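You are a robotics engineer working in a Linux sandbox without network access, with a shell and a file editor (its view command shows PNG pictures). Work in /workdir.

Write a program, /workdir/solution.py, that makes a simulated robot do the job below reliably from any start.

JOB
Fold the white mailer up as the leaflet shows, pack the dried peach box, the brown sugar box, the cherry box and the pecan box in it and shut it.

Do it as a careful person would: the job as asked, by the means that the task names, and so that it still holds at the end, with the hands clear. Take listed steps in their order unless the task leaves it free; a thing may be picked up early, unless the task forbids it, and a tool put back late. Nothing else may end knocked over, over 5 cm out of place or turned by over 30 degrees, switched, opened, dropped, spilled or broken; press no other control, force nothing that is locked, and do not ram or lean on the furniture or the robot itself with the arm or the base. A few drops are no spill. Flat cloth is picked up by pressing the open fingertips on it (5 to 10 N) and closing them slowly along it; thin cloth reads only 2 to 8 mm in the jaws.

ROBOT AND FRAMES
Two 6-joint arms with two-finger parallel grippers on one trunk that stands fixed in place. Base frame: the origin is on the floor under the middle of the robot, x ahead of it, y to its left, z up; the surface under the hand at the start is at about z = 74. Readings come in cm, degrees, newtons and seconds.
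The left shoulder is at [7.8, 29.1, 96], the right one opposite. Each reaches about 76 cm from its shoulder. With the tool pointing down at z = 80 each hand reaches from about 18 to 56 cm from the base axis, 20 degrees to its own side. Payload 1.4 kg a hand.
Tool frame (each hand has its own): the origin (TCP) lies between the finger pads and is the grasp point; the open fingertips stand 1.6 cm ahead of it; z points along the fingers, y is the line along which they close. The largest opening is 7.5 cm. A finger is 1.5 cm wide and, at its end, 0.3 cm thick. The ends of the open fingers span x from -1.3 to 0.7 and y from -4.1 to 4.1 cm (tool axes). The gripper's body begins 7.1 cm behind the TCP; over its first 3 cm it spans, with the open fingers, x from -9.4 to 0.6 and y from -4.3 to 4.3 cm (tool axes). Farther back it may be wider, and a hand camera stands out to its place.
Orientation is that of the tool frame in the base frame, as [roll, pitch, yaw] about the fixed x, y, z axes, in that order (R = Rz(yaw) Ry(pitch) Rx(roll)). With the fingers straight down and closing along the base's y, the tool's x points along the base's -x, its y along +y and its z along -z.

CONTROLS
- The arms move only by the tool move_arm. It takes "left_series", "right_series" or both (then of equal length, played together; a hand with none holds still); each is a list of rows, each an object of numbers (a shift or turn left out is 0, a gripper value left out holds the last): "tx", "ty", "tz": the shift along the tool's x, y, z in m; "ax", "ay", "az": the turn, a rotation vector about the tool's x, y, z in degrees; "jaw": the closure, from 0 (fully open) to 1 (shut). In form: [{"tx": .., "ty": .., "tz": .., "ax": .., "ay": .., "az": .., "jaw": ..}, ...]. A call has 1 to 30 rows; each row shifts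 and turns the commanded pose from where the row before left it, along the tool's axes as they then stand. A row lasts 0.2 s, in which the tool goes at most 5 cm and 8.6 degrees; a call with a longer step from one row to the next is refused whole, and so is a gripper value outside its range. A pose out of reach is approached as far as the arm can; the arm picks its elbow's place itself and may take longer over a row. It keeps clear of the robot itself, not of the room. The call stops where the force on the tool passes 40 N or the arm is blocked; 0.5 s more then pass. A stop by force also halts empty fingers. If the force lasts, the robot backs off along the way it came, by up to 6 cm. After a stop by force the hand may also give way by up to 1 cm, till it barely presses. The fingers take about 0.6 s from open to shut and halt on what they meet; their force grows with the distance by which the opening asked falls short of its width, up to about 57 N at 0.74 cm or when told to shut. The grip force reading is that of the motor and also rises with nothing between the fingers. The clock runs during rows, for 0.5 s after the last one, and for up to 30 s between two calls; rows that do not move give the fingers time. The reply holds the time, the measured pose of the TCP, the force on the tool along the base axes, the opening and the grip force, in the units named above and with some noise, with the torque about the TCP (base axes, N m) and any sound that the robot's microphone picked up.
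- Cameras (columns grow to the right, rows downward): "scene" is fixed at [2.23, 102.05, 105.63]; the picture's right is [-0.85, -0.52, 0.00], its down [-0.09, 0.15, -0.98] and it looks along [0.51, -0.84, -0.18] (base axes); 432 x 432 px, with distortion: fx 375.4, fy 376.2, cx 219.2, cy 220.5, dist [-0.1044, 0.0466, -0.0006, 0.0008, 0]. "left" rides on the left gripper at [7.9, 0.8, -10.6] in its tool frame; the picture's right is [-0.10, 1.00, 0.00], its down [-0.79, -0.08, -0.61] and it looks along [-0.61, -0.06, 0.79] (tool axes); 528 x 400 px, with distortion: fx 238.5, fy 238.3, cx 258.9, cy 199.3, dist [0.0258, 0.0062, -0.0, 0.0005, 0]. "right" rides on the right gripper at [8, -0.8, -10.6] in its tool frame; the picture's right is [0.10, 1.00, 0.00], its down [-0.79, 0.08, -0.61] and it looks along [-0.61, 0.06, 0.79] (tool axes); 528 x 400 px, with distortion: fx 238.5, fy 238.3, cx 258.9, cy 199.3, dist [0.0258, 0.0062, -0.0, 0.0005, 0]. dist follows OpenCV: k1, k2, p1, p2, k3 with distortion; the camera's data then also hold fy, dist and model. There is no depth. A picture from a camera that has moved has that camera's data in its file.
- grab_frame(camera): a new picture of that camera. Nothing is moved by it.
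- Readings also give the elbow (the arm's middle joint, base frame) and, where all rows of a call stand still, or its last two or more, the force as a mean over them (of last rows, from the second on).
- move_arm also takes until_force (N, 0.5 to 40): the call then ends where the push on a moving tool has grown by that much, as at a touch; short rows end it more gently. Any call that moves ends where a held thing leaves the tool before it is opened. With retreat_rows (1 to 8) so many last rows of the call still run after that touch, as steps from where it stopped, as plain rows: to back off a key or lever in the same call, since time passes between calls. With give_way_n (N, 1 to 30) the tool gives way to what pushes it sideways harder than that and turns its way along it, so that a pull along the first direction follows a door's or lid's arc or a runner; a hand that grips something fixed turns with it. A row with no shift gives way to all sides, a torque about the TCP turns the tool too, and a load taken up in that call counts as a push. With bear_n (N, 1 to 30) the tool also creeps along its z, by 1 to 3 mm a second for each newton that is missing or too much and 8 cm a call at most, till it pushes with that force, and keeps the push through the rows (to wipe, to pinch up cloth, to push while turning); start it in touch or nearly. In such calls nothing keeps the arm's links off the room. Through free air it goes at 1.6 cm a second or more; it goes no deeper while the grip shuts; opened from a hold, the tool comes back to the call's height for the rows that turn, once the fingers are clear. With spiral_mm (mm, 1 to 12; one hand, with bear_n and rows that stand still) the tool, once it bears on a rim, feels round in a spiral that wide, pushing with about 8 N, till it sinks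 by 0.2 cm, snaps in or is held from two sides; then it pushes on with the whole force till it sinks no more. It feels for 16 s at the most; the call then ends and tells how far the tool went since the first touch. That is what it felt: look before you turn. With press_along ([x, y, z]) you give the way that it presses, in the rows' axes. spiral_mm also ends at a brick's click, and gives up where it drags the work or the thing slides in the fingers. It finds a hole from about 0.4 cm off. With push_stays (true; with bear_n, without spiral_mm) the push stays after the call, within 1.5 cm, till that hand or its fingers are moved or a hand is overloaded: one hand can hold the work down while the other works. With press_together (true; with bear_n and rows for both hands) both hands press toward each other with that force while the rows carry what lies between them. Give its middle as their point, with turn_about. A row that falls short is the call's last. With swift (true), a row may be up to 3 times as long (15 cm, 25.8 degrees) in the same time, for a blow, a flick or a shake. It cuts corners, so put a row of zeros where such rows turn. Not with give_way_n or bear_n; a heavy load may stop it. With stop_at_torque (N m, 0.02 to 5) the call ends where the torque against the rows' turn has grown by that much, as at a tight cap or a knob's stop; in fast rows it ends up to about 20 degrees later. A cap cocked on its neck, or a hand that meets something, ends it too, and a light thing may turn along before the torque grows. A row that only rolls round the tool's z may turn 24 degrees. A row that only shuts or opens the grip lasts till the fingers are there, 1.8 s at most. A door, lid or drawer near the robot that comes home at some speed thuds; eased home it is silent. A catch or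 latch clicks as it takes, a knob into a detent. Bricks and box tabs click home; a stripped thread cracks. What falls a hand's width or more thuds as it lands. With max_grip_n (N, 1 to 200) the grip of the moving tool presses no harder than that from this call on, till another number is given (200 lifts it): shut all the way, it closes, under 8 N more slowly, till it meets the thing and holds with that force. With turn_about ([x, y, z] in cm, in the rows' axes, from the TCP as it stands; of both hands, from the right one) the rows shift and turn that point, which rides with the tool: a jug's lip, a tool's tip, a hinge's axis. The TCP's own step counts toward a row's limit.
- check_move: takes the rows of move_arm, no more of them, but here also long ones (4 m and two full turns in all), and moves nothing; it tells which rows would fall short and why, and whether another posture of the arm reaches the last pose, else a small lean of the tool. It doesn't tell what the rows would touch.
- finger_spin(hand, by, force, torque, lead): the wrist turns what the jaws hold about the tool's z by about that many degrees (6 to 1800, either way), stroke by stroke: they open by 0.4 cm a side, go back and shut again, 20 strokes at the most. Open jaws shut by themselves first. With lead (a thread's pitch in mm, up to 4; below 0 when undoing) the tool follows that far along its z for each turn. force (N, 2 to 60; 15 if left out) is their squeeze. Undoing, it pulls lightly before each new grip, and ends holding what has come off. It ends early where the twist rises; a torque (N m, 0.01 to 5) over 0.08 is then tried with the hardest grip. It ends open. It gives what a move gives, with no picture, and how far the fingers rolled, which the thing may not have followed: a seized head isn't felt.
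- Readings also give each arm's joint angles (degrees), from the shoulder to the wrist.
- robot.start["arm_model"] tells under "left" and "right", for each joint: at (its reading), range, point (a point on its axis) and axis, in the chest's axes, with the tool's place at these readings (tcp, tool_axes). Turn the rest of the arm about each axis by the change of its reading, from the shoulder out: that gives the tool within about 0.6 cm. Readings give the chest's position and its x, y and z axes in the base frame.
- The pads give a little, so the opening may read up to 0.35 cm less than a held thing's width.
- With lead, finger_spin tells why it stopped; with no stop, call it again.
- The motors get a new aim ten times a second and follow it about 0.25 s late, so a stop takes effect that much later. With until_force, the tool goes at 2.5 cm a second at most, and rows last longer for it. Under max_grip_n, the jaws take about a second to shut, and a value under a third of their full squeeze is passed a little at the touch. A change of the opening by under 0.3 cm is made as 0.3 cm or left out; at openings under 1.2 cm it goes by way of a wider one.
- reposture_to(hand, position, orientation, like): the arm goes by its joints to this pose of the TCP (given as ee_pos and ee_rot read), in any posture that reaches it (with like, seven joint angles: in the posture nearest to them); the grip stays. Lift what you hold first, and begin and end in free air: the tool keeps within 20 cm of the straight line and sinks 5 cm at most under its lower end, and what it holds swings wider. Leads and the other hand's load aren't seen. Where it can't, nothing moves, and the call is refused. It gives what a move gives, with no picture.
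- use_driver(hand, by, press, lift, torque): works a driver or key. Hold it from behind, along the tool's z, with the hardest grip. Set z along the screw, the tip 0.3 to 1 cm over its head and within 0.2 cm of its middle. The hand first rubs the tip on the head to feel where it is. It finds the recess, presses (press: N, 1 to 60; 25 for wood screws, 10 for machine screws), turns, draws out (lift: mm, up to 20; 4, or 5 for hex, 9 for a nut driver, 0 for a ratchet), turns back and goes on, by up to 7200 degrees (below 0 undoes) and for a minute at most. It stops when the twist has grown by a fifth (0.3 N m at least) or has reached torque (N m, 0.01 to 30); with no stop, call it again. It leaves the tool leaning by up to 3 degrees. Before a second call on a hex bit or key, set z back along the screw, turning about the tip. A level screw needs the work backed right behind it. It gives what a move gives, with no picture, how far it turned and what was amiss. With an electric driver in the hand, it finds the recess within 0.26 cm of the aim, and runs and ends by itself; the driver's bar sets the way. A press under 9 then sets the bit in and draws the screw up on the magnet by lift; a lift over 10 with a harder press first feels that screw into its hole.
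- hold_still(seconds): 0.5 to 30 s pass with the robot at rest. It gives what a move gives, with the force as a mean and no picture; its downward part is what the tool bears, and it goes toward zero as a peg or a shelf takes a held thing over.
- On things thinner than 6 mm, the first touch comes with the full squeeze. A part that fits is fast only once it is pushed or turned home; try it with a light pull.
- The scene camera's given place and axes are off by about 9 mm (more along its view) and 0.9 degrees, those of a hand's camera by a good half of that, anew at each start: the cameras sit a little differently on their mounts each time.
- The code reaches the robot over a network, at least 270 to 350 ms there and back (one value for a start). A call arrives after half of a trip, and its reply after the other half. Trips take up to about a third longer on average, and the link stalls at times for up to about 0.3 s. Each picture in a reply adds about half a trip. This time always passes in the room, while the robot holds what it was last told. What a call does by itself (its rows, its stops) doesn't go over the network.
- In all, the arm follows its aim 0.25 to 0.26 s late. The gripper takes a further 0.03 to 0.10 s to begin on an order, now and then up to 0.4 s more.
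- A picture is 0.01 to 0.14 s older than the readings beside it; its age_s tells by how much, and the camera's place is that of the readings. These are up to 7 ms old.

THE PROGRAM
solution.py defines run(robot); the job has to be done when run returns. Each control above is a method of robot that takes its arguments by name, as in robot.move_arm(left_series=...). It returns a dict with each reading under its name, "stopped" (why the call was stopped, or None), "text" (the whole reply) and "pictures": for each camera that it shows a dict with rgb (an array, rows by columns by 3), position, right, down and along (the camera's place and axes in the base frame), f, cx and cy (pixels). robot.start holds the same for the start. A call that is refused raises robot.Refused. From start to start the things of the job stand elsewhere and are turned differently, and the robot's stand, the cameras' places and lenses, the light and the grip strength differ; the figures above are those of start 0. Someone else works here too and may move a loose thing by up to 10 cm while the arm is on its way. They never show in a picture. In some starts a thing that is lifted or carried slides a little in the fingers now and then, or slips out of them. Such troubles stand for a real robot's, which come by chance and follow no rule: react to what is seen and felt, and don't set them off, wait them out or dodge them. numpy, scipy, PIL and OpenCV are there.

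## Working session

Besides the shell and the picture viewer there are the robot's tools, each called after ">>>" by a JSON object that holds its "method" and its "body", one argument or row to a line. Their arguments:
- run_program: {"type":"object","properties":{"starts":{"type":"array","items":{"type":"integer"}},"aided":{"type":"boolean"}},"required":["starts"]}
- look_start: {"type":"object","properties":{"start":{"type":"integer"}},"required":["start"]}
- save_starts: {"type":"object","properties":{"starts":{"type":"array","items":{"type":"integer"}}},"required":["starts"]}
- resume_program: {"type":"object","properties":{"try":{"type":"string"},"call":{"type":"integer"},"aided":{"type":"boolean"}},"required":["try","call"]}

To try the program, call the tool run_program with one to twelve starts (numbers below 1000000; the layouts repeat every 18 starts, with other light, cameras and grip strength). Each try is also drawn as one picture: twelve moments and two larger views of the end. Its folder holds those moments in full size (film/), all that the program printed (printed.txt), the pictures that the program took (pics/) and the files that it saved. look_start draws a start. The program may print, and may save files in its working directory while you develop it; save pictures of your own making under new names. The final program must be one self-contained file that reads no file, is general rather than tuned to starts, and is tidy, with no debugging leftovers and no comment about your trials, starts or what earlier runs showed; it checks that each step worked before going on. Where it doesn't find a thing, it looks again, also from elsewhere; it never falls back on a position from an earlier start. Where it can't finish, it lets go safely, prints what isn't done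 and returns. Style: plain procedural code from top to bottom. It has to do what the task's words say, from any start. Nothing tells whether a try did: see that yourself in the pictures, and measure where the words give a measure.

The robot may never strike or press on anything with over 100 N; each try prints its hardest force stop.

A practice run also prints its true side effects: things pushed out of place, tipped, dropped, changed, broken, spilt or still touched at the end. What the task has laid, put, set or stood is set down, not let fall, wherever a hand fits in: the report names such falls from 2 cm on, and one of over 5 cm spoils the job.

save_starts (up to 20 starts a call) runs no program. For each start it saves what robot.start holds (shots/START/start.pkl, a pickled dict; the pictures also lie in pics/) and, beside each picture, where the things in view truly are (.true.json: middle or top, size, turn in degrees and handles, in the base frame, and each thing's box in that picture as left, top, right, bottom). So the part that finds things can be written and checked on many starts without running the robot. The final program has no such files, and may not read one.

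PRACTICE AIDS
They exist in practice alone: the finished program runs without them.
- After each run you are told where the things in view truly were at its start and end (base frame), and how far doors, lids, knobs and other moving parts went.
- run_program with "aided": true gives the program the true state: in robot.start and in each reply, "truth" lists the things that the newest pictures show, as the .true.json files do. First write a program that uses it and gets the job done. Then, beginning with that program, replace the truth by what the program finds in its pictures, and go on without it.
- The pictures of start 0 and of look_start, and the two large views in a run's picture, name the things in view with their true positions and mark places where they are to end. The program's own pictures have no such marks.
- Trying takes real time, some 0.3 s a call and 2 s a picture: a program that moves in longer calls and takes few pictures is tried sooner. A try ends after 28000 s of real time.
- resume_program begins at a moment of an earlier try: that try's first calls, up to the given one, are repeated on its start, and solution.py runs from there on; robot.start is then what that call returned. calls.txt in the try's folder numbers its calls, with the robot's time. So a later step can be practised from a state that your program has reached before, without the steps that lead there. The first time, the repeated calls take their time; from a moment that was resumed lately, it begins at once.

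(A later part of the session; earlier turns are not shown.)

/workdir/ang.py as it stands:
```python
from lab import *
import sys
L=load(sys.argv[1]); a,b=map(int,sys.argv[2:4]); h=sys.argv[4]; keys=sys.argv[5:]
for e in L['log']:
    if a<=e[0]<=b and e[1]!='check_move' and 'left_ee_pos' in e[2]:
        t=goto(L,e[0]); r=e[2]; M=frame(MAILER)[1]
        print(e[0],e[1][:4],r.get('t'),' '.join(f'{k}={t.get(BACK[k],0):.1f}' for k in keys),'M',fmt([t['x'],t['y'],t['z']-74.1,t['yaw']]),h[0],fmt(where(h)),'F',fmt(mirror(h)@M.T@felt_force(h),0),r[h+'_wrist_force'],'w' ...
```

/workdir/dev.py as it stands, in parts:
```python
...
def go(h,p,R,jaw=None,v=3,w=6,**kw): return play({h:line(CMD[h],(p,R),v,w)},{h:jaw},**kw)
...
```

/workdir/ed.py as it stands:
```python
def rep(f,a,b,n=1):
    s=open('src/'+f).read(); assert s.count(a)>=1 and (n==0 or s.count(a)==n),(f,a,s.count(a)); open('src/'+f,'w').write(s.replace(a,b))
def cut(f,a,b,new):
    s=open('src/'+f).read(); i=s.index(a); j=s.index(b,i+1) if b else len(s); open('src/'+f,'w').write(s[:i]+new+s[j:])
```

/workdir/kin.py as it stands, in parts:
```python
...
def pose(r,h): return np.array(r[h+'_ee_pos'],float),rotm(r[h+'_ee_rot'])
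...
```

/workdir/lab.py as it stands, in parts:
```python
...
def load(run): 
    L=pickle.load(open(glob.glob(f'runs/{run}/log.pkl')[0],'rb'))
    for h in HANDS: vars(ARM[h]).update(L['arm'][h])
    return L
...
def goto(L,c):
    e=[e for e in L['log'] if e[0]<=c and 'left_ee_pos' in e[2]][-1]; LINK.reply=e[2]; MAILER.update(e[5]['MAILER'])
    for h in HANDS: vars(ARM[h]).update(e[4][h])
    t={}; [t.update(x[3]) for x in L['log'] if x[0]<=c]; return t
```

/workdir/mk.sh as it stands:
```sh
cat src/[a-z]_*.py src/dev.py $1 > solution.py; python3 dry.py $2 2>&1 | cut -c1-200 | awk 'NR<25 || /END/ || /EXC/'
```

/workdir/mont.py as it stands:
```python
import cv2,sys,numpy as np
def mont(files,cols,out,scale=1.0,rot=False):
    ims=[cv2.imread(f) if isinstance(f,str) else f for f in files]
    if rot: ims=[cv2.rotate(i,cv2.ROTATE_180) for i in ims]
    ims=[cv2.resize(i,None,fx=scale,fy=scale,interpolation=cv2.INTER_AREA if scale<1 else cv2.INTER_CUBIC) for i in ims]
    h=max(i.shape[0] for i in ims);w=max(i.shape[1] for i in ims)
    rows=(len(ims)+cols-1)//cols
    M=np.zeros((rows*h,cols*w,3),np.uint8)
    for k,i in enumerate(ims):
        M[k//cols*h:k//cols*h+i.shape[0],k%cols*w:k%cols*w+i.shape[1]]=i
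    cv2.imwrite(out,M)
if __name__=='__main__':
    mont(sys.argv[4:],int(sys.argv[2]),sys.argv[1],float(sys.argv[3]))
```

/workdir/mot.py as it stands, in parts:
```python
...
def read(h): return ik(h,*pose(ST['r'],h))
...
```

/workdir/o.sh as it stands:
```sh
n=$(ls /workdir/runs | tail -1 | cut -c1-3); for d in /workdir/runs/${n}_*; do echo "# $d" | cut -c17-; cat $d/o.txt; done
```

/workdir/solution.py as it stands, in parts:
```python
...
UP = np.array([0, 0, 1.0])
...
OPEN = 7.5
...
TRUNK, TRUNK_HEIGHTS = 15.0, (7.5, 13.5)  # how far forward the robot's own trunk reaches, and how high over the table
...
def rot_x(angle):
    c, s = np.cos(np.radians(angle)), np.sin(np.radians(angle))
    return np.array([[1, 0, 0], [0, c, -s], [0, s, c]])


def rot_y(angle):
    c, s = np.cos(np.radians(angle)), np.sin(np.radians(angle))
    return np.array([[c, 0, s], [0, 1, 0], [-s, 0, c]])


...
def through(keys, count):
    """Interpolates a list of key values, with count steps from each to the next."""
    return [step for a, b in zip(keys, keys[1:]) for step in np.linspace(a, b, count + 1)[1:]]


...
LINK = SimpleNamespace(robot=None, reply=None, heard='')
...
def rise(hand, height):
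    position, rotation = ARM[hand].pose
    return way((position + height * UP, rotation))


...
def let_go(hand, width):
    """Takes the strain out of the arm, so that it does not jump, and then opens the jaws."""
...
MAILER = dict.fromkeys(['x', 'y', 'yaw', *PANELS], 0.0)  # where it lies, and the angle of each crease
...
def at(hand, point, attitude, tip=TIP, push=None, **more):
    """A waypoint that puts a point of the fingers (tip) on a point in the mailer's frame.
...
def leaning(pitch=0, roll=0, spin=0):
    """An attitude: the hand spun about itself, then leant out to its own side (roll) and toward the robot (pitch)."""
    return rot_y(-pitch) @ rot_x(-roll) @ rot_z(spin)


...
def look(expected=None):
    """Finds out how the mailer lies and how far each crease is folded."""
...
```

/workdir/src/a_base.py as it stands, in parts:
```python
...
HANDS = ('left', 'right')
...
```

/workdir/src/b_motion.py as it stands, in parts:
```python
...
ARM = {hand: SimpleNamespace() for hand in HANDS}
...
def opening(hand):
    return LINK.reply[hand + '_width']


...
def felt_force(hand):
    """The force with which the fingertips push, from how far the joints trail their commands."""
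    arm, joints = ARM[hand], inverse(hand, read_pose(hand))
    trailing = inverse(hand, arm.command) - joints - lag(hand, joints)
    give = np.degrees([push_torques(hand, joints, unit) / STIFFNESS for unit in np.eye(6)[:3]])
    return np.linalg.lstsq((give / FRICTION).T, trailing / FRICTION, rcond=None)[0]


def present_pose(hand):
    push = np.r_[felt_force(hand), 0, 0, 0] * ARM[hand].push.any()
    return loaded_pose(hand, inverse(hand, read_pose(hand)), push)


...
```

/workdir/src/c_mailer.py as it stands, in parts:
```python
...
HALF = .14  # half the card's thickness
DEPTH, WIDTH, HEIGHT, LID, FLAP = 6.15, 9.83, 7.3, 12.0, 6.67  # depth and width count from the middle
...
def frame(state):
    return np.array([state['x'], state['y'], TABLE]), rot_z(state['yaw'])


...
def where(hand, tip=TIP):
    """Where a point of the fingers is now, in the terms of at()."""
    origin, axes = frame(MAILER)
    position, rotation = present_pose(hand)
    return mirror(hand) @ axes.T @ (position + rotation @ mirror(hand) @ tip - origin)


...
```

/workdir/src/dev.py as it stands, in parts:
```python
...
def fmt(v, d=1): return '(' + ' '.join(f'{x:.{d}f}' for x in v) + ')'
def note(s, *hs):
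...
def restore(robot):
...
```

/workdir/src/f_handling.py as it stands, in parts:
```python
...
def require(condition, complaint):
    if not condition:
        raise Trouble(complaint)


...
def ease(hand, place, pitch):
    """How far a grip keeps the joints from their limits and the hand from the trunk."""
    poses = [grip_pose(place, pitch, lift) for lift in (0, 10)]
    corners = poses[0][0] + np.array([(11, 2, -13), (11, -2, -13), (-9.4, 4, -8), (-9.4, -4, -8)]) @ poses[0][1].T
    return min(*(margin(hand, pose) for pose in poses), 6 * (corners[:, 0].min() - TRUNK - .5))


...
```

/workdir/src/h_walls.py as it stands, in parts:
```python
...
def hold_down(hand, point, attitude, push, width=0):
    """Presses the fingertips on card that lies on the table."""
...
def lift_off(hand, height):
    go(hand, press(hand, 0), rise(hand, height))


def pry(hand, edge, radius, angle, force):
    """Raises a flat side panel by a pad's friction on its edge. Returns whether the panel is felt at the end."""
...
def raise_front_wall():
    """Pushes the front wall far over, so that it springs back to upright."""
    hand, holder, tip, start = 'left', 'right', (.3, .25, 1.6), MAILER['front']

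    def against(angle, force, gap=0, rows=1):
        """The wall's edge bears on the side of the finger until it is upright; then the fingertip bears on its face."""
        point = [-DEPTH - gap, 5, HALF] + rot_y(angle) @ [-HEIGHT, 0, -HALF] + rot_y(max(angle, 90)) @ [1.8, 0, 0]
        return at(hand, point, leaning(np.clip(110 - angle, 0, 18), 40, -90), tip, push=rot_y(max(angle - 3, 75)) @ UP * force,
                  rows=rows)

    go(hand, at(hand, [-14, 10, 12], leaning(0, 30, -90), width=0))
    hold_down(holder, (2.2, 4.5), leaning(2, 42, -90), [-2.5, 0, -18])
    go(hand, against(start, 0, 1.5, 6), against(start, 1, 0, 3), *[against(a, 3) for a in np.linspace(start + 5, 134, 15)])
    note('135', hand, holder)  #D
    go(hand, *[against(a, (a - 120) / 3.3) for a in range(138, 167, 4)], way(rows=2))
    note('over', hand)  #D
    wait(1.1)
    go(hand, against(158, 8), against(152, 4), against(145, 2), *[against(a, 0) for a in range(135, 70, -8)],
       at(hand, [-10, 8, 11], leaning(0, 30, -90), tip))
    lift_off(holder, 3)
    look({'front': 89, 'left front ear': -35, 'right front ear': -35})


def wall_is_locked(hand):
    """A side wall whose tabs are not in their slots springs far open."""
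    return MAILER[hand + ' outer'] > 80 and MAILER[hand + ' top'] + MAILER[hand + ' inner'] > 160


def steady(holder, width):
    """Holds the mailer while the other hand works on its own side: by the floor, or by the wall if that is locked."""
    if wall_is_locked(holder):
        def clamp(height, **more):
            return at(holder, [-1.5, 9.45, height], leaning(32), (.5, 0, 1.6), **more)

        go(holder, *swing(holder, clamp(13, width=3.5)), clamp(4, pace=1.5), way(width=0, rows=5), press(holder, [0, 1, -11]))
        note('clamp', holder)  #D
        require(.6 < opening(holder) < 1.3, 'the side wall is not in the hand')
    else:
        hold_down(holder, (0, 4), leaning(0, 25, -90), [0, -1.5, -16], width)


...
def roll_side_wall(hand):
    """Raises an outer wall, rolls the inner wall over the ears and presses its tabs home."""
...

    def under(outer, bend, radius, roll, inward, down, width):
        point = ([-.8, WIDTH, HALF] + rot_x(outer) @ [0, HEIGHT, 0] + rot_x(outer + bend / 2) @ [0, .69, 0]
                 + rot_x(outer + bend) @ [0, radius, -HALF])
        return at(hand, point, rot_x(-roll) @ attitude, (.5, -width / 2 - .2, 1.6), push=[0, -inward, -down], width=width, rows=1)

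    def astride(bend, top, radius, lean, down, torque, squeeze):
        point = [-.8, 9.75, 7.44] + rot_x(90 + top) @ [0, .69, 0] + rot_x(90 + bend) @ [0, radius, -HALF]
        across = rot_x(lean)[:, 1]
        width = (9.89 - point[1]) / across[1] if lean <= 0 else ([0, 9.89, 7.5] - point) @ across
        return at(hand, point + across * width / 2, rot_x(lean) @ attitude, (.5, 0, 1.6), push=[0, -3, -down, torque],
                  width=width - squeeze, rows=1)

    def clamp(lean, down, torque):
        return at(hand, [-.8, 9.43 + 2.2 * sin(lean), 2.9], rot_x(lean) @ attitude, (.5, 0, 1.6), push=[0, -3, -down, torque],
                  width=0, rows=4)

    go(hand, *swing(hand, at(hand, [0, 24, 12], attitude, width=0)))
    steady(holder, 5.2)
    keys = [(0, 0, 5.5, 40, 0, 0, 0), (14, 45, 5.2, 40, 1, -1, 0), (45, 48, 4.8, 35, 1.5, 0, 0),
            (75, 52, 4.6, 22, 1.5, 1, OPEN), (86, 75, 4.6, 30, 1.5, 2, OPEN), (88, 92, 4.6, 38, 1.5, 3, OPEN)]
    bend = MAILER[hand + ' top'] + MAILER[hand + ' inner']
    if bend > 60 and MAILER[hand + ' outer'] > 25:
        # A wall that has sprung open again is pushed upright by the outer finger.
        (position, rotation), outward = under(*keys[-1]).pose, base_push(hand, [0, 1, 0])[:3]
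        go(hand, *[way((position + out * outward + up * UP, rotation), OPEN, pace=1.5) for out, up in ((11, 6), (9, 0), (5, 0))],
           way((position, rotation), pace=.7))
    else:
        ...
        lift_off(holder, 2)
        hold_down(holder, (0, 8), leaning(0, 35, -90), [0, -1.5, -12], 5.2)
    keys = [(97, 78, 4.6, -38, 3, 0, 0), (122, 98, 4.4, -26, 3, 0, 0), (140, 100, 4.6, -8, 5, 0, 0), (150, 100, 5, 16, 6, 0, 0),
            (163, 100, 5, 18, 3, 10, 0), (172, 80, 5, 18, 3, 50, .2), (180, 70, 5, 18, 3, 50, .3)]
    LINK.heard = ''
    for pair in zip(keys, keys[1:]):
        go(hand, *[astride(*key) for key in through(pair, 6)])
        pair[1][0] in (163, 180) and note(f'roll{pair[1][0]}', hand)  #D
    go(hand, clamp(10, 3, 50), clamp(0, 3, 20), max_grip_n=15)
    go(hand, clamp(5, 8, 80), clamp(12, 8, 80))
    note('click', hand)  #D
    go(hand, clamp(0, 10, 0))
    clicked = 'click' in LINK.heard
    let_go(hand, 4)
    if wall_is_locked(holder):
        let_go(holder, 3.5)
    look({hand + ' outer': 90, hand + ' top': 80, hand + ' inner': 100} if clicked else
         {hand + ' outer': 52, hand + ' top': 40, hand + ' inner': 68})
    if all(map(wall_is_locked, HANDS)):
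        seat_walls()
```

```bash
cd /workdir; export OMP_NUM_THREADS=1; sed -i 's/if d<1.8: say(.SLAB./if d<4.5: say("SLAB"/' dry.py; sh mk.sh x0.py | grep -v FAR; for i in $(seq 0 17); do python3 dry.py $i | grep SLAB | sed "s/^/$i /" | cut -c1-120 & done; wait; cat src/d_calib.py
```

```text
The mailer is folded, packed and shut.
SLAB make_room:1732>set_boxes_aside:1727>park:963>set_down:931>carry:925 4.0 right 1
SLAB make_room:1732>set_boxes_aside:1727>park:963>set_down:932 3.0 right 6
SLAB fold_mailer:1747>raise_front_wall:1344 2.1 left 5
END real 9 cpu 9 686
17 SLAB park:961>carry:925 3.9 right 12
17 SLAB park:963>set_down:931>carry:925 3.5 right 1
17 SLAB park:963>set_down:932 2.2 right 6
17 SLAB park:963>set_down:934 4.2 right 1
10 SLAB park:961>carry:925 3.6 left 8
10 SLAB park:963>set_down:931>carry:925 3.0 left 1
10 SLAB park:963>set_down:932 2.0 left 6
10 SLAB park:963>set_down:934 3.7 left 0
3 SLAB park:961>carry:925 3.6 left 9
3 SLAB park:963>set_down:931>carry:925 3.0 left 1
3 SLAB park:963>set_down:932 2.0 left 6
3 SLAB park:963>set_down:934 3.8 left 0
16 SLAB park:961>carry:925 3.6 left 14
16 SLAB park:963>set_down:931>carry:925 3.0 left 1
16 SLAB park:963>set_down:932 2.0 left 6
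16 SLAB park:963>set_down:934 3.8 left 0
7 SLAB park:961>carry:925 3.5 right 16
7 SLAB park:963>set_down:931>carry:925 3.0 right 1
7 SLAB park:963>set_down:932 2.0 right 6
7 SLAB park:963>set_down:934 3.7 right 0
8 SLAB park:963>set_down:931>carry:925 4.0 right 1
8 SLAB park:963>set_down:932 3.0 right 6
13 SLAB park:961>carry:925 4.5 left 8
13 SLAB park:963>set_down:931>carry:925 3.9 left 1
13 SLAB park:963>set_down:932 3.0 left 6
4 SLAB park:963>set_down:931>carry:925 4.0 right 1
4 SLAB park:963>set_down:932 3.0 right 6
9 SLAB park:963>set_down:931>carry:925 4.0 right 1
9 SLAB park:963>set_down:932 3.0 right 6
6 SLAB park:963>set_down:931>carry:925 4.0 right 1
6 SLAB park:963>set_down:932 3.0 right 6
11 SLAB park:963>set_down:931>carry:925 4.0 right 1
11 SLAB park:963>set_down:932 3.0 right 6
2 SLAB park:958>pick_up:916>carry:925 3.0 right 13
2 SLAB park:958>pick_up:919>carry:925 3.9 right 0
15 SLAB park:961>carry:925 4.5 left 8
15 SLAB park:963>set_down:931>carry:925 3.9 left 1
15 SLAB park:963>set_down:932 3.0 left 6
15 SLAB drag_blank:1185 4.3 left 13
0 SLAB park:963>set_down:931>carry:925 4.0 left 1
0 SLAB park:963>set_down:932 3.0 left 6
# ---------------------------------------------------------------- pictures

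def project(view, points, camera=None):
    """Pixels of points in the robot's frame."""
    position, axes = camera or view.camera
    local = (np.asarray(points, float) - position) @ axes
    flat = np.clip(local[..., :2] / np.maximum(local[..., 2:], .5), -4, 4)
    radius = np.minimum((flat ** 2).sum(-1, keepdims=True), 2.5)
    return flat * (1 + view.bend[0] * radius + view.bend[1] * radius ** 2) * view.focus + view.centre


def on_level(view, pixels, height):
    """The points, at a height above the table, that pixels show."""
    seen = flat = (pixels - view.centre) / view.focus
    for _ in range(4):
        radius = (flat ** 2).sum(-1, keepdims=True)
        flat = seen / (1 + view.bend[0] * radius + view.bend[1] * radius ** 2)
    rays = np.c_[flat, np.ones(len(flat))] @ view.camera[1].T
    return view.camera[0] + rays * (TABLE + height - view.camera[0][2]) / np.minimum(rays[:, 2:], -.05)


def sample(image, pixels):
    return map_coordinates(image, [pixels[..., 1], pixels[..., 0]], order=1)


def free_pixels(view):
    """1 where the picture is not filled by the robot itself, else 0."""
    free = np.zeros(view.rgb.shape[:2], np.float32)
    free[2:330, 2:-2] = 1
    for hand, (tool, width) in view.hands.items():
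        parts = [[(x, y, z) for x in (-9.6, .9) for y in (-4.7, 4.7) for z in (-5.5, -9)]]
        for sign in (1, -1):
            parts.append([(x, sign * (width / 2 + y), z) for x, z, thick in
                          ((.8, 1.8, .5), (-.7, 1.8, .5), (-9.2, -5, 2.8), (.8, -5, 2.8), (.8, -1.2, 1.7))
                          for y in (-.2, thick)])
        if hand != view.hand:
            parts.append([(x, y, z) for x in (-8, 11) for y in (-3, 3) for z in (-9.5, -13.5)])
        for part in parts:
            points = tool[0] + np.array(part) @ tool[1].T
            if ((points - view.camera[0]) @ view.camera[1][:, 2]).min() > 1:
                cv2.fillConvexPoly(free, cv2.convexHull(project(view, points).astype(np.int32)), 0)
        links = [*skeleton(hand, inverse(hand, tool))[2][1:5], tool[0] + tool[1] @ [-CRANK, 0, -10]]
        for point in through(links, 8):
            depth = (point - view.camera[0]) @ view.camera[1][:, 2]
            if depth > 12:
                cv2.circle(free, project(view, point).astype(int).tolist(), int(4.5 * view.focus[0] / depth), 0, -1)
    return cv2.erode(free, np.ones((5, 5)))


def develop(view):
    """Works out, with the present calibration, where a picture was taken and what in it is white card."""
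    view.hands = {hand: (true_pose(hand, joints, sense, ARM[hand].errors, torques), width)
                  for hand, (joints, sense, torques, width) in view.readings.items()}
    arm = ARM[view.hand]
    view.camera = true_camera(view.hands[view.hand][0], arm.mount, arm.errors)
    view.free = free_pixels(view)
    view.card = np.clip((view.tint - arm.white + .26) / .12, -1, 1) * view.free
    return view


def photograph(hand):
    picture = LINK.robot.grab_frame(camera=hand)['pictures'][hand]
    camera, mount = camera_pose(picture), ARM[hand].mount
    rotation = camera[1] @ mount[1].T
    readings = {}
    for each, pose in ((hand, (camera[0] - rotation @ mount[0], rotation)), (OTHER[hand], read_pose(OTHER[hand]))):
        joints = inverse(each, pose)
        readings[each] = joints, ARM[each].sense, weight_torques(each, joints), opening(each)
    dev_view(hand, picture, readings)  #D
    return make_view(hand, picture, readings)


def make_view(hand, picture, readings):
    rgb = cv2.GaussianBlur(np.asarray(picture['rgb'], np.float32), (0, 0), .6)
    tint = cv2.GaussianBlur(np.log((rgb[..., 2] + 3) / (rgb[..., 0] + 3)), (0, 0), .6)
    return develop(SimpleNamespace(hand=hand, rgb=rgb, tint=tint, readings=readings, bend=picture['dist'][:2],
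                                   focus=np.array([picture['f'], picture['fy']]),
                                   centre=np.array([picture['cx'], picture['cy']])))


# ---------------------------------------------------------------- calibration on the flat blank

ASIDE = (30, 40, 24, 0, 10, 0)
CALIBRATION_POSES = [(30, 17, 12, 15, 10, -50), (40, 17, 9, 20, 45, -95), (40, 16, 9, -15, 45, -85),
                     (47, 21, 17, -10, 20, -110), (45, 13, 15, 5, -20, -95), (35, 7, 9, 35, 25, -30),
                     (27, 3, 15, -10, -10, -10), (40, -7, 17, -5, 10, 70), (46, 21, 14, -15, 40, 65),
                     (36, 16, 13, 10, 40, 105)]
STRAIGHT_EDGES = [(-13.43, 1.5, -13.43, 9), (-13.18, 10, -13.05, 12.3), (-12.8, 13.16, -11.86, 14.84),
                  (-11.3, 15.22, -7.3, 15.22), (-6.29, 15.6, -6.29, 16.9), (-5.87, 17.8, -5.62, 24.4),
                  (-1.6, 24.88, 1.6, 24.88), (5.62, 24.4, 5.87, 17.8), (6.29, 16.9, 6.29, 15.6),
                  (7.3, 15.22, 11.3, 15.22), (11.86, 14.84, 12.8, 13.16), (19.1, 15.11, 22.2, 15.11),
                  (22.7, 14.52, 24.55, 9.23), (26, 8.27, 29.6, 8.27), (32.12, 5.6, 32.12, 0)]


def blank_outline():
    """Points on the straight edges of the flat blank, and their outward normals."""
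    points, normals = [], []
    for x0, y0, x1, y1 in STRAIGHT_EDGES:
        length = np.hypot(x1 - x0, y1 - y0)
        for point in np.linspace((x0, y0, 0), (x1, y1, 0), max(3, int(length / .4))):
            for hand in HANDS:
                points.append(mirror(hand) @ point)
                normals.append(mirror(hand) @ [y0 - y1, x1 - x0, 0] / length)
    return np.array(points), np.array(normals)


def spot_blank(views):
    """A rough place of the flat blank, by matching its shape against the table as seen from above."""
    grid = np.dstack([*np.mgrid[-15:85:.5, -62:62:.5], np.full((200, 248), TABLE)])
    plan = sum(sample(view.card, project(view, grid)) * np.minimum(1, 30 / norm(grid - view.camera[0])) ** 3
               for view in views).astype(np.float32)
    best = (-np.inf,)
    for yaw in range(-66, 67, 3):
        shape = np.zeros((145, 145), np.float32)
        for *_, outline in PANELS.values():
            corners = np.array(outline) @ rot_z(yaw)[:2, :2].T * 2 + 72
            cv2.fillPoly(shape, [corners[:, ::-1].round().astype(np.int32)], 1)
        scores = cv2.matchTemplate(plan, 2 * shape - cv2.dilate(shape, np.ones((9, 9))), cv2.TM_CCORR)
        _, score, _, (column, line) = cv2.minMaxLoc(scores)
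        best = max(best, (score, *grid[line + 72, column + 72, :2], yaw))
    return dict(zip(('x', 'y', 'yaw'), best[1:]))


def trace_blank(view, place):
    """Finds the blank's outline in a picture. Returns its points, with their pixels and the normals there."""
    def shifted(change):
        return camera[0] + change[:3], turned(change[3:]) @ camera[1]

    def misses(change):
        return ((project(view, points[good], shifted(change)) - found[good]) * across[good]).sum(1)

    origin, axes = frame(place)
    camera = axes.T @ (view.camera[0] - origin), axes.T @ view.camera[1]
    points, normals = blank_outline()
    for span in (24, 16, 10, 6, 3, 3):
        points[:, 2] = np.where(((camera[0] - points) * normals).sum(1) > 0, 0, 2 * HALF)
        pixels = project(view, points, camera)
        across = (project(view, points + .05 * np.cross(normals, UP), camera) - pixels)[:, ::-1] * [1, -1]
        across /= norm(across)[:, None] + 1e-9
        offsets = np.arange(-span - 3, span + 3.01, .25)
        lines = pixels[:, None] + offsets[:, None] * across[:, None]
        blue, card = sample(view.rgb[..., 2], lines), sample(view.card, lines)
        drop = blue[:, 9:-15] - blue[:, 15:-9]
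        strength = drop * ((card[:, :-24] > .3) & (card[:, 24:] < -.3))
        peak = np.clip(strength.argmax(1), 2, drop.shape[1] - 3)
        before, top, after = (drop[np.arange(len(peak)), peak + i] for i in (-2, 0, 2))
        offset = offsets[12 + peak] + .5 * np.clip((after - before) / np.maximum(4 * top - 2 * before - 2 * after, 1e-6), -1, 1)
        found = pixels + offset[:, None] * across
        good = (strength.max(1) > 8) & (abs(offset) < span)
        change = least_squares(lambda x: np.r_[misses(x), x * (1 if span > 5 else .1)], np.zeros(6),
                               loss='cauchy', f_scale=span / 6).x
        close = abs(misses(change)) < .5
        camera = shifted(change)
    return points[good][close], found[good][close], across[good][close]


def fingertip_pixels(views, tips):
    """Where the dark fingertips are in pictures that show them against changing backgrounds."""
    image = np.percentile([view.rgb[..., 0] for view in views], 75, axis=0).astype(np.float32)
    pixels = []
    for left, top in project(views[0], tips, ARM[views[0].hand].mount).astype(int) - [24, 20]:
        patch = cv2.resize(image[top:top + 48, left:left + 48], None, fx=4, fy=4, interpolation=cv2.INTER_CUBIC)
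        dark = patch < (np.percentile(patch[-30:], 15) + np.percentile(patch[:40], 15)) / 2
        _, labels, sizes, _ = cv2.connectedComponentsWithStats(dark.astype(np.uint8))
        finger = labels == 1 + sizes[1:, cv2.CC_STAT_AREA].argmax()
        end = np.argmax(finger.sum(1) >= 10)
        pixels.append([left + (np.nonzero(finger[:end + 8])[1].mean() + .5) / 4 - .5, top + end / 4 - .5])
    return np.array(pixels)


def solve_calibration(views):
    """Fits the errors of both arms and the blank's place. Returns the share of the pictures that agree with them."""
    def unpack(x):
        return dict(zip(HANDS, USUAL_ERRORS + x[3:].reshape(2, -1) * ERROR_SPREAD)), dict(zip(place, x[:3]))

    def outline_misses(x):
        errors, blank = unpack(x)
        origin, axes = frame(blank)
        for view, (points, pixels, across) in traces:
            joints, sense, torques, _ = view.readings[view.hand]
            tool = true_pose(view.hand, joints, sense, errors[view.hand], torques)
            camera = true_camera(tool, ARM[view.hand].mount, errors[view.hand])
            yield ((project(view, origin + points @ axes.T, camera) - pixels) * across).sum(1)

    def tip_misses(x):
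        for hand, errors in unpack(x)[0].items():
            camera = true_camera((np.zeros(3), np.eye(3)), ARM[hand].mount, errors)
            yield (project(own[hand][0], tips, camera) - tip_pixels[hand]).ravel()

    def misses(x):
        return np.concatenate([x[3:], *(2 * m for m in tip_misses(x)), *(.4 * m for m in outline_misses(x))])

    own = {hand: [view for view in views if view.hand == hand] for hand in HANDS}
    tips = np.array([[.57, -3.92, 1.6], [.57, 3.92, 1.6], [.57, 0, 1.6]])
    tip_pixels = {hand: np.r_[fingertip_pixels(own[hand][::2], tips[:2]), fingertip_pixels(own[hand][1::2], tips[2:])]
                  for hand in HANDS}
    for hand in HANDS:
        ARM[hand].white = np.median(np.concatenate(
            [view.tint[(view.card > 0) & (view.rgb[..., 0] < 245) & (view.rgb[..., 2] > 60)] for view in own[hand]]))
    place = spot_blank([develop(view) for view in views])
    x = np.r_[list(place.values()), np.zeros(2 * len(USUAL_ERRORS))]
    for rough in (True, False):
        traces = [(view, trace_blank(develop(view), spot_blank([view]) if rough else MAILER)) for view in views]
        for scale in (8, 2) if rough else (2,):
            x = least_squares(misses, x, loss='cauchy', f_scale=scale, max_nfev=15).x
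        errors, blank = unpack(x)
        MAILER.update(blank)
        for hand in HANDS:
            ARM[hand].errors = errors[hand]
        rough or note('cal ' + f'{min(map(len, outline_misses(x)))} {max(np.median(abs(m)) for m in outline_misses(x)):.1f}' + f' tips {abs(np.array(list(tip_misses(x)))).max():.1f} x {abs(x[3:]).max():.1f}')  #D
    return np.mean([len(m) > 40 and np.median(abs(m)) < .7 for m in outline_misses(x)])


def stand_aside():
    move({hand: swing(hand, over_table(hand, *ASIDE)) for hand in HANDS})


def calibrate():
    """Looks at the flat blank from many postures, to learn what each arm's readings miss."""
    stand_aside()
    views = []
    for hand in HANDS:
        for i, pose in enumerate(CALIBRATION_POSES):
            go(hand, *swing(hand, over_table(hand, *pose, width=0 if i % 2 else OPEN)), way(rows=2))
            views.append(photograph(hand))
        go(hand, *swing(hand, over_table(hand, *ASIDE)))
    if solve_calibration(views) < .8:
        MAILER.update(x=0, y=0, yaw=0)
        for arm in ARM.values():
            arm.errors = USUAL_ERRORS
        raise Trouble('the pictures of the flat mailer do not agree')
```

```bash
cd /workdir; export OMP_NUM_THREADS=1; cat > t.py <<'E'
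from ed import *
rep('f_handling.py',"6 * (corners[:, 0].min() - TRUNK - .5))","3 * (corners[:, 0].min() - TRUNK + .5))")
rep('h_walls.py','''        return at(hand, point, leaning(np.clip(110 - angle, 0, 18), 40, -90), tip, push=rot_y(max(angle - 3, 75)) @ UP * force,
                  rows=rows)
''','''        room = at(hand, point, leaning()).pose[0][0] - TRUNK - 8.3
        pitch = np.clip(min(110 - angle, 4 * room), 0, 18)
        return at(hand, point, leaning(pitch, 40, -90), tip, push=rot_y(max(angle - 3, 75)) @ UP * force, rows=rows)
''')
rep('h_walls.py',"against(start, 0, 1.5, 6)","against(start, 0, 1.5, 10)")
cut('h_walls.py',"    keys = [(0, 0, 5.5, 40, 0, 0, 0)","    if wall_is_locked(holder):\n        let_go(holder, 3.5)\n    look({hand + ' outer'",'''    outer, bend = MAILER[hand + ' outer'], MAILER[hand + ' top'] + MAILER[hand + ' inner']
    if outer > 25:
        keys = [(outer - 15, bend - 45, 3.5, 25, 0, 0, 6), (outer, bend, 3.5, 25, .5, 1.5, 6),
                (88, max(bend + 15, 92), 4.4, 25, 2, 3, 6)]
        go(hand, under(*keys[0], rows=8))
    else:
        require(bend + outer > 7 or any(pry(hand, (0, 24.88), 8.7, 48, force) for force in (6.5, 8.5)),
                'the side panel does not come up')
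        go(hand, *[at(hand, point, rot_x(-40) @ attitude, (.5, -.25, 1.6), width=0, rows=rows)
                   for point, rows in (([0, 27.5, 7], 5), ([0, 27, 2], 3), ([0, 26, .4], 3), ([0, 22.8, .4], 4))])
        note('under', hand)  #D
        # The finger bears close to the two creases at the wall's top, so that the outer one gives first.
        keys = [(0, 0, 5.5, 40, 0, 0, 0), (14, 45, 5.2, 40, 1, -1, 0), (45, 46, 4, 35, 1.5, 0, 0), (75, 48, 2.6, 22, 2, 1, OPEN),
                (88, 70, 2.6, 30, 3, 3.5, OPEN), (88, 92, 3.2, 38, 2.5, 4.5, OPEN), (88, 92, 4.6, 38, 1.5, 3, OPEN)]
    for pair in zip(keys, keys[1:]):
        go(hand, *[under(*key) for key in through(pair, 6)])
    note('up', hand)  #D
    if not wall_is_locked(holder):
        lift_off(holder, 2)
        hold_down(holder, (0, 8), leaning(0, 35, -90), [0, -1.5, -12], 5.2)
    keys = [(97, 78, 4.6, -38, 3, 0, 0), (122, 98, 4.4, -26, 3, 0, 0), (140, 100, 4.6, -8, 5, 0, 0), (150, 100, 5, 16, 6, 0, 0),
            (163, 100, 5, 18, 3, 10, 0), (172, 80, 5, 18, 3, 50, .2), (180, 70, 5, 18, 3, 50, .3)][int(bend > 95):]
    LINK.heard = ''
    for pair in zip(keys, keys[1:]):
        go(hand, *[astride(*key) for key in through(pair, 6)])
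        pair[1][0] in (163, 180) and note(f'roll{pair[1][0]}', hand)  #D
    for grip in (15, 24, 32):
        go(hand, clamp(10, 3, 50), clamp(0, 3, 20), max_grip_n=grip)
        go(hand, clamp(5, .55 * grip, 5.3 * grip), clamp(12, .55 * grip, 5.3 * grip))
        note('click', hand)  #D
        go(hand, clamp(0, .65 * grip, 0))
        clicked = 'click' in LINK.heard
        if clicked:
            break
    let_go(hand, 4 if clicked else OPEN)
    go(hand, rise(hand, 7))
''')
rep('h_walls.py',"def under(outer, bend, radius, roll, inward, down, width):","def under(outer, bend, radius, roll, inward, down, width, rows=1):")
rep('h_walls.py',"push=[0, -inward, -down], width=width, rows=1)","push=[0, -inward, -down], width=width,\n                  rows=rows)")
E
python3 t.py; sh mk.sh x0.py | grep -v FAR; cat > x1.py <<'E'
def main(robot):
    restore(robot)
    roll_side_wall('left')
E
cat src/[a-z]_*.py src/dev.py x1.py > solution.py; sed -n 240,246p runs/092_start32/calls.txt
```

```text
The mailer is folded, packed and shut.
SLAB make_room:1738>set_boxes_aside:1733>park:963>set_down:931>carry:925 4.0 right 1
SLAB make_room:1738>set_boxes_aside:1733>park:963>set_down:932 3.0 right 6
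SLAB fold_mailer:1753>raise_front_wall:1345 3.9 left 9
END real 8 cpu 8 694
240 400.0 s grab_frame
241 400.5 s check_move
242 403.5 s move_arm
243 403.9 s grab_frame
244 404.4 s grab_frame
245 406.9 s check_move
246 410.6 s move_arm
```

>>> {"method": "resume_program", "body": {
  "try": "092_start32",
  "call": 242,
  "aided": true
}}

```text
start 32: the program ran to its end; ended at 489 s after 58 calls; force stops 0; side effects: gift is still touched; gift left side is still touched; gift left inner is still touched; picture: runs/095_start32/film.png
truly, at the start (base frame, cm): white mailer middle [26.9, 5.1, 74.1], turned -94.0 degrees; dried peach box middle [36.9, 40.5, 75.2], turned 111.0 degrees; white mailer inside top [27.3, 5.1, 74.3], turned -94.0 degrees; brown sugar box middle [49.3, -42.6, 75.2], turned 169.0 degrees; cherry box middle [48.5, 40.4, 75.0], turned 4.0 degrees; pecan box middle [48.1, -20.8, 75.0], turned -94.0 degrees; white mailer left back ear middle [37.5, 16.6, 74.1], turned to 0.0 degrees (shut 90.0, open 0.0); white mailer left outer wall middle [27.9, 18.6, 74.1], turned to 0.0 degrees (shut 90.0, open 0.0); white mailer left wall top middle [28.2, 22.6, 74.1], turned to 0.0 degrees (shut 90.0, open 0.0); white mailer left lid wing middle [47.2, 15.1, 74.1], turned to 0.0 degrees (shut 90.0, open 0.0); white mailer left inner wall middle [28.5, 26.5, 74.1], turned to 0.0 degrees (shut 90.0, open 0.0); white mailer back wall middle [36.7, 4.4, 74.1], turned to -0.0 degrees (shut 90.0, open 0.0); white mailer lid middle [46.3, 3.7, 74.1], turned to -0.0 degrees (shut 90.0, open 0.0); white mailer left front ear middle [18.2, 18.1, 74.1], turned to -0.0 degrees (shut 90.0, open 0.0); white mailer front wall middle [17.2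, 5.9, 74.1], turned to 0.0 degrees (shut 90.0, open 0.0); white mailer tuck flap middle [55.6, 3.0, 74.1], turned to -0.0 degrees (shut 90.0, open 0.0)
truly, at the end (base frame, cm): white mailer middle [40.5, -1.7, 74.4], turned -94.0 degrees; dried peach box middle [36.9, 40.5, 75.2], turned 111.0 degrees; white mailer inside top [40.9, -1.7, 74.5], turned -94.0 degrees; cherry box middle [48.5, 40.4, 75.0], turned 4.0 degrees; pecan box middle [33.6, -39.5, 75.0], turned 179.0 degrees; white mailer left outer wall middle [41.1, 8.0, 78.3], turned to 90.4 degrees (shut 90.0, open 0.0); white mailer left inner wall middle [41.1, 7.4, 78.6], turned to 112.9 degrees (shut 90.0, open 0.0); white mailer left front ear middle [37.4, 8.0, 78.4], turned to 90.0 degrees (shut 90.0, open 0.0); white mailer left wall top middle [41.1, 7.6, 82.0], turned to 67.0 degrees (shut 90.0, open 0.0); white mailer right outer wall middle [39.6, -15.1, 74.1], turned to 1.3 degrees (shut 90.0, open 0.0); white mailer left back ear middle [44.7, 7.5, 78.3], turned to 90.0 degrees (shut 90.0, open 0.0); white mailer right front ear middle [31.5, -12.8, 77.4], turned to -39.3 degrees (shut 90.0, open 0.0); white mailer right wall top middle [39.3, -19.1, 74.2], turned to 0.2 degrees (shut 90.0, open 0.0); white mailer right back ear middle [48.0, -13.7, 77.5], turned to -45.2 degrees (shut 90.0, open 0.0); white mailer front wall middle [34.0, -1.3, 78.0], turned to 84.7 degrees (shut 90.0, open 0.0); white mailer back wall middle [46.8, -2.2, 78.0], turned to 86.3 degrees (shut 90.0, open 0.0)
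truly, parts that move: white mailer left back ear turns from 90 (shut) to 0 (open) degrees: 0 at the start, -78.9 to 165.3 on the way, 90 at the end; white mailer left outer wall turns from 90 (shut) to 0 (open) degrees: 0 at the start, 0 to 90.5 on the way, 90.4 at the end; white mailer left wall top turns from 90 (shut) to 0 (open) degrees: 0 at the start, 0 to 67.9 on the way, 67 at the end; white mailer left lid wing turns from 90 (shut) to 0 (open) degrees: 0 at the start, 0 to 49.1 on the way, 22.6 at the end; white mailer left inner wall turns from 90 (shut) to 0 (open) degrees: 0 at the start, 0 to 135.3 on the way, 112.9 at the end; white mailer back wall turns from 90 (shut) to 0 (open) degrees: -0 at the start, -0 to 161.8 on the way, 86.3 at the end; white mailer lid turns from 90 (shut) to 0 (open) degrees: -0 at the start, -89.8 to 7.2 on the way, -52.7 at the end; white mailer left front ear turns from 90 (shut) to 0 (open) degrees: -0 at the start, -76.4 to 166.9 on the way, 90 at the end
```

```bash
cd /workdir; sh o.sh | cut -c1-220; python3 ang.py 095_start32 256 276 left lO lt lI | cut -c1-70
```

```text
095_start32
242 from 092_start32 F=84 B=86 L=-53 lfe=88 lbe=93 lW=23 rfe=-39 rbe=-45 M(40.3 -1.7 0.0 -3.4) 
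250 load (-0.5 25.9 0.0) 
252 pried (-0.2 21.6 6.7)(-0.0 -3.8 -1.7) lt=16 lI=48 
256 under lt=4 lI=21 l(0.3 23.3 0.7) e(-0.2 0.2 0.3) F(1 -2 -2) 
268 up lO=90 lt=14 lI=81 l(-1.2 8.0 5.6) e(-0.8 -0.2 -0.2) F(0 -1 -2) w7.49 
280 roll163 lbe=90 lt=31 lI=131 l(-0.8 9.5 2.9) e(-0.4 0.2 -0.4) F(-0 -3 2) w3.9 
284 roll180 lt=58 lI=122 l(-0.8 10.2 2.9) e(-0.5 0.1 -0.2) F(0 -1 -0) w2.22 
288 click lt=61 lI=119 l(-0.9 10.1 2.7) e(-0.5 0.2 -0.3) F(-0 -1 0) w1.52 
294 click l(-1.2 9.9 2.1) e(-0.8 0.1 -0.9) F(-1 1 -0) w1.56 
300 STOP stopped in row 9 (left hand): the arm was blocked; the commanded pose is now the measured one lt=68 lI=112 
EXC 300 Trouble('stopped in row 9 (left hand): the arm was blocked; the commanded pose is now the measured one') main:1862>roll_side_wall:1490>go:351>move:347>play:331
END real 111 cpu 1
256 move 431.4 lO=-0.0 lt=3.5 lI=21.1 M (40.3 -1.7 0.0 -3.4) l (0.3 23
258 move 433.9 lO=17.5 lt=10.4 lI=34.6 M (40.3 -1.7 0.0 -3.4) l (-0.5 
260 move 436.4 lO=45.1 lt=13.5 lI=41.9 M (40.3 -1.7 0.0 -3.4) l (-0.4 
262 move 438.7 lO=73.4 lt=14.5 lI=45.1 M (40.3 -1.7 0.0 -3.4) l (-0.2 
264 move 441.1 lO=85.5 lt=16.5 lI=58.0 M (40.3 -1.7 0.0 -3.4) l (-0.8 
266 move 443.5 lO=85.1 lt=16.5 lI=83.9 M (40.3 -1.7 0.0 -3.4) l (-0.8 
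268 move 445.8 lO=90.3 lt=13.7 lI=80.8 M (40.3 -1.7 0.0 -3.4) l (-1.2 
270 move 448.0 lO=90.3 lt=13.7 lI=80.5 M (40.3 -1.7 0.0 -3.4) l (-1.2 
272 move 452.1 lO=90.3 lt=13.7 lI=80.2 M (40.3 -1.7 0.0 -3.4) l (-1.2 
274 move 454.6 lO=90.5 lt=14.8 lI=109.7 M (40.3 -1.7 0.0 -3.4) l (-0.5
276 move 457.0 lO=90.5 lt=13.6 lI=130.4 M (40.3 -1.7 0.0 -3.4) l (-1.0
```

```bash
cd /workdir; export OMP_NUM_THREADS=1; python3 - <<'E'
s=open('lab.py').read()
s=s.replace("    for h in HANDS: vars(ARM[h]).update(e[4][h])\n    t={}","    for h in HANDS: vars(ARM[h]).update(e[4][h],command=([x for x in L['log'] if x[0]>e[0]]+[e])[0][4][h]['command'])\n    t={}")
open('lab.py','w').write(s)
E
cat > t.py <<'E'
from lab import *
import sys
for run,a,b in (('095_start32',256,290),('092_start33',322,334)):
  L=load(run); h='left'
  for e in L['log']:
    if a<=e[0]<=b and e[1]=='move_arm':
        t=goto(L,e[0]); O,T,I=t['left outer'],t['left top'],t['left inner']; w=opening(h); p=where(h,(.5,-w/2-.2,1.6))
        c=np.array([0,WIDTH,HALF])+rot_x(O)@[0,HEIGHT,0]+rot_x(O+T)@[0,.69,0]; F=frame(MAILER)[1].T@felt_force(h)
        print(e[0],fmt([O,T,I]),'tip',fmt(p),'rel',fmt(rot_x(O+T+I).T@(p-c)),'F',fmt(F),fmt(rot_x(O+T+I).T@F),'e',fmt(present_pose(h)[0]-ARM[h].pose[0]))
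E
python3 t.py
```

```text
256 (-0.0 3.5 21.1) tip (-0.2 23.0 0.7) rel (-0.2 5.0 -1.7) F (1.1 -2.0 -2.0) (1.1 -2.7 -1.0) e (-0.2 0.2 0.3)
258 (17.5 10.4 34.6) tip (-0.6 20.1 7.2) rel (-0.6 5.3 -0.3) F (0.1 -1.5 -0.5) (0.1 -1.1 1.1) e (0.2 -0.1 0.5)
260 (45.1 13.5 41.9) tip (-1.0 15.0 10.6) rel (-1.0 4.7 -0.5) F (0.5 -1.7 -1.5) (0.5 -1.2 2.0) e (-0.2 -0.3 0.6)
262 (73.4 14.5 45.1) tip (-1.2 9.2 11.2) rel (-1.2 4.3 -0.2) F (1.0 -1.3 -4.2) (1.0 -2.2 3.8) e (-0.4 -1.1 0.8)
264 (85.5 16.5 58.0) tip (-1.2 6.3 9.8) rel (-1.2 4.3 -0.3) F (0.1 -0.7 -3.2) (0.1 -0.4 3.3) e (-0.4 -1.1 0.5)
266 (85.1 16.5 83.9) tip (-1.3 6.1 8.0) rel (-1.3 4.2 -0.3) F (-0.2 -0.7 -2.6) (-0.2 0.9 2.5) e (-0.5 -0.3 -0.1)
268 (90.3 13.7 80.8) tip (-1.7 4.8 7.9) rel (-1.7 4.8 -0.2) F (0.4 -0.9 -2.4) (0.4 1.1 2.3) e (-0.9 -0.2 -0.2)
270 (90.3 13.7 80.5) tip (-1.7 4.7 8.0) rel (-1.7 4.9 -0.3) F (0.5 -0.7 -2.4) (0.5 0.9 2.3) e (-0.9 -0.3 -0.1)
272 (90.3 13.7 80.2) tip (-1.7 4.7 8.0) rel (-1.7 4.9 -0.3) F (0.5 -0.6 -2.4) (0.5 0.8 2.3) e (-0.9 -0.3 -0.1)
274 (90.5 14.8 109.7) tip (-1.3 5.6 5.1) rel (-1.3 5.0 0.2) F (0.9 -4.5 -4.3) (0.9 6.2 0.9) e (-0.4 0.5 -0.1)
276 (90.5 13.6 130.4) tip (-1.2 6.5 3.3) rel (-1.2 5.7 0.2) F (-0.4 -3.1 -3.2) (-0.4 4.4 -0.7) e (-0.3 0.6 -0.5)
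278 (90.4 18.6 135.3) tip (-1.1 6.6 2.0) rel (-1.1 6.7 0.0) F (-1.1 -3.9 1.6) (-1.1 0.3 -4.2) e (-0.3 0.5 -1.0)
280 (90.4 31.4 130.7) tip (-1.3 7.4 2.1) rel (-1.3 6.2 -0.1) F (-0.1 -3.5 1.8) (-0.1 -0.6 -3.9) e (-0.4 0.2 -0.4)
282 (90.4 47.0 125.3) tip (-1.2 8.2 2.3) rel (-1.2 5.7 -0.3) F (0.4 -1.8 0.2) (0.4 -0.0 -1.9) e (-0.4 0.1 -0.3)
284 (90.4 57.7 121.6) tip (-1.3 9.0 2.4) rel (-1.3 5.4 -0.2) F (0.1 -1.4 -0.2) (0.1 0.2 -1.4) e (-0.5 0.1 -0.2)
286 (90.3 59.7 119.9) tip (-1.3 9.0 3.0) rel (-1.3 4.8 -0.2) F (0.8 -2.5 -4.3) (0.8 4.3 -2.5) e (-0.4 0.2 0.1)
288 (90.3 60.7 119.0) tip (-1.3 9.1 2.4) rel (-1.3 5.4 -0.1) F (-0.4 -0.8 0.4) (-0.4 -0.4 -0.8) e (-0.5 0.2 -0.3)
290 (90.3 60.0 119.6) tip (-1.4 9.0 2.3) rel (-1.4 5.4 -0.2) F (-0.6 -2.6 -6.4) (-0.6 6.4 -2.5) e (-0.5 0.2 -0.6)
322 (-0.0 15.4 1.9) tip (-0.1 23.5 0.3) rel (-0.1 5.4 -1.7) F (1.3 -3.1 -2.5) (1.3 -3.7 -1.4) e (-0.1 0.7 -0.0)
324 (15.4 34.1 11.0) tip (-0.5 20.2 7.2) rel (-0.5 5.4 -0.2) F (0.1 -1.5 -0.7) (0.1 -1.3 1.0) e (0.2 -0.1 0.5)
326 (43.4 37.7 12.8) tip (-0.6 15.1 11.0) rel (-0.6 5.1 -0.2) F (-0.1 -2.5 -2.5) (-0.1 -2.3 2.7) e (0.2 -0.0 0.2)
328 (80.5 33.6 10.5) tip (-0.8 8.2 12.0) rel (-0.8 4.8 -0.2) F (-0.4 0.0 -1.7) (-0.4 -1.4 0.9) e (0.0 -0.7 0.2)
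330 (90.4 52.7 14.0) tip (-0.9 5.8 9.4) rel (-0.9 3.8 -0.1) F (0.2 -2.2 -3.0) (0.2 0.8 3.7) e (-0.1 0.1 -0.2)
332 (90.4 79.0 14.0) tip (-1.0 5.2 7.5) rel (-1.0 3.9 -0.2) F (0.0 -1.7 -2.4) (0.0 1.9 2.3) e (-0.2 0.3 -0.5)
334 (90.4 79.3 13.2) tip (-1.0 5.1 7.6) rel (-1.0 4.0 -0.2) F (-0.1 -1.4 -2.6) (-0.1 1.5 2.5) e (-0.2 0.1 -0.5)
```

```bash
cd /workdir; export OMP_NUM_THREADS=1; cat > t1.py <<'E'
from ed import *
cut('h_walls.py',"        # The finger bears close","    for pair in zip(keys, keys[1:]):\n        go(hand, *[under",'''        # Once the wall is up, the finger is set anew close to the two creases at its top, so that the outer one gives first.
        keys = [(0, 0, 5.5, 40, 0, 0, 0), (14, 45, 5.2, 40, 1, -1, 0), (45, 46, 5, 35, 1.5, 0, 0), (86, 46, 5, 25, 1.5, 1, 0),
                (42, 14, 4, 42, 0, 0, 0), (46, 18, 1.8, 42, 0, 0, 0), (86, 40, 1.8, 25, 3, 1, OPEN), (88, 65, 2, 25, 5, 4, OPEN),
                (88, 92, 2.6, 34, 3, 5, OPEN), (88, 92, 4.6, 38, 1.5, 3, OPEN)]
''')
cut('h_walls.py',"    for grip in (15, 24, 32):","    let_go(hand, 4 if",'''    go(hand, clamp(10, 3, 50), clamp(0, 3, 20), max_grip_n=15)
    go(hand, clamp(5, 8, 80), clamp(12, 8, 80))
    note('click', hand)  #D
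    go(hand, clamp(0, 10, 0))
    clicked = 'click' in LINK.heard
''')
E
python3 t1.py; sh mk.sh x0.py | grep -v FAR; cat src/[a-z]_*.py src/dev.py x1.py > solution.py; sed -i "s/(('095_start32',256,290),('092_start33',322,334))/((sys.argv[1],int(sys.argv[2]),int(sys.argv[3])),)/" t.py; cp t.py rad.py
```

```text
The mailer is folded, packed and shut.
SLAB make_room:1736>set_boxes_aside:1731>park:963>set_down:931>carry:925 4.0 right 1
SLAB make_room:1736>set_boxes_aside:1731>park:963>set_down:932 3.0 right 6
SLAB fold_mailer:1751>raise_front_wall:1345 3.9 left 9
END real 9 cpu 9 706
```

>>> {"method": "resume_program", "body": {
  "try": "092_start32",
  "call": 242,
  "aided": true
}}

```text
start 32: the program ran to its end; ended at 499 s after 68 calls; force stops 0; side effects: none; picture: runs/096_start32/film.png
truly, at the start (base frame, cm): white mailer middle [26.9, 5.1, 74.1], turned -94.0 degrees; dried peach box middle [36.9, 40.5, 75.2], turned 111.0 degrees; white mailer inside top [27.3, 5.1, 74.3], turned -94.0 degrees; brown sugar box middle [49.3, -42.6, 75.2], turned 169.0 degrees; cherry box middle [48.5, 40.4, 75.0], turned 4.0 degrees; pecan box middle [48.1, -20.8, 75.0], turned -94.0 degrees; white mailer left back ear middle [37.5, 16.6, 74.1], turned to 0.0 degrees (shut 90.0, open 0.0); white mailer left outer wall middle [27.9, 18.6, 74.1], turned to 0.0 degrees (shut 90.0, open 0.0); white mailer left wall top middle [28.2, 22.6, 74.1], turned to 0.0 degrees (shut 90.0, open 0.0); white mailer left lid wing middle [47.2, 15.1, 74.1], turned to 0.0 degrees (shut 90.0, open 0.0); white mailer left inner wall middle [28.5, 26.5, 74.1], turned to 0.0 degrees (shut 90.0, open 0.0); white mailer back wall middle [36.7, 4.4, 74.1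], turned to -0.0 degrees (shut 90.0, open 0.0); white mailer lid middle [46.3, 3.7, 74.1], turned to -0.0 degrees (shut 90.0, open 0.0); white mailer left front ear middle [18.2, 18.1, 74.1], turned to -0.0 degrees (shut 90.0, open 0.0); white mailer front wall middle [17.2, 5.9, 74.1], turned to 0.0 degrees (shut 90.0, open 0.0); white mailer tuck flap middle [55.6, 3.0, 74.1], turned to -0.0 degrees (shut 90.0, open 0.0)
truly, at the end (base frame, cm): white mailer middle [40.5, -1.6, 74.1], turned -94.0 degrees; dried peach box middle [36.9, 40.5, 75.2], turned 111.0 degrees; white mailer inside top [40.9, -1.7, 74.3], turned -94.0 degrees; brown sugar box middle [49.3, -42.6, 75.2], turned 169.0 degrees; cherry box middle [48.5, 40.4, 75.0], turned 4.0 degrees; pecan box middle [33.6, -39.5, 75.0], turned 179.0 degrees; white mailer left inner wall middle [41.2, 9.3, 81.6], turned to 76.4 degrees (shut 90.0, open 0.0); white mailer left lid wing middle [52.2, 8.9, 85.6], turned to 22.5 degrees (shut 90.0, open 0.0); white mailer left wall top middle [41.4, 12.7, 80.2], turned to 34.3 degrees (shut 90.0, open 0.0); white mailer right lid wing middle [51.3, -13.8, 84.8], turned to 0.1 degrees (shut 90.0, open 0.0); white mailer left front ear middle [37.3, 8.2, 77.9], turned to 86.7 degrees (shut 90.0, open 0.0); white mailer left outer wall middle [41.2, 10.5, 77.0], turned to 51.5 degrees (shut 90.0, open 0.0); white mailer left back ear middle [44.7, 7.6, 77.8], turned to 89.6 degrees (shut 90.0, open 0.0); white mailer right front ear middle [31.5, -12.7, 77.5], turned to -39.3 degrees (shut 90.0, open 0.0); white mailer right back ear middle [48.1, -13.6, 77.5], turned to -45.2 degrees (shut 90.0, open 0.0); white mailer lid middle [52.1, -2.4, 84.7], turned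 to -52.7 degrees (shut 90.0, open 0.0)
truly, parts that move: white mailer left back ear turns from 90 (shut) to 0 (open) degrees: 0 at the start, 0 to 92.9 on the way, 89.6 at the end; white mailer left outer wall turns from 90 (shut) to 0 (open) degrees: 0 at the start, 0 to 90.5 on the way, 51.5 at the end; white mailer left wall top turns from 90 (shut) to 0 (open) degrees: 0 at the start, 0 to 60.7 on the way, 34.3 at the end; white mailer left lid wing turns from 90 (shut) to 0 (open) degrees: 0 at the start, 0 to 22.6 on the way, 22.5 at the end; white mailer left inner wall turns from 90 (shut) to 0 (open) degrees: 0 at the start, 0 to 134 on the way, 76.4 at the end; white mailer back wall turns from 90 (shut) to 0 (open) degrees: -0 at the start, -0 to 86.1 on the way, 86.1 at the end; white mailer lid turns from 90 (shut) to 0 (open) degrees: -0 at the start, -52.7 to -0 on the way, -52.7 at the end; white mailer left front ear turns from 90 (shut) to 0 (open) degrees: -0 at the start, -0 to 91.7 on the way, 86.7 at the end
```

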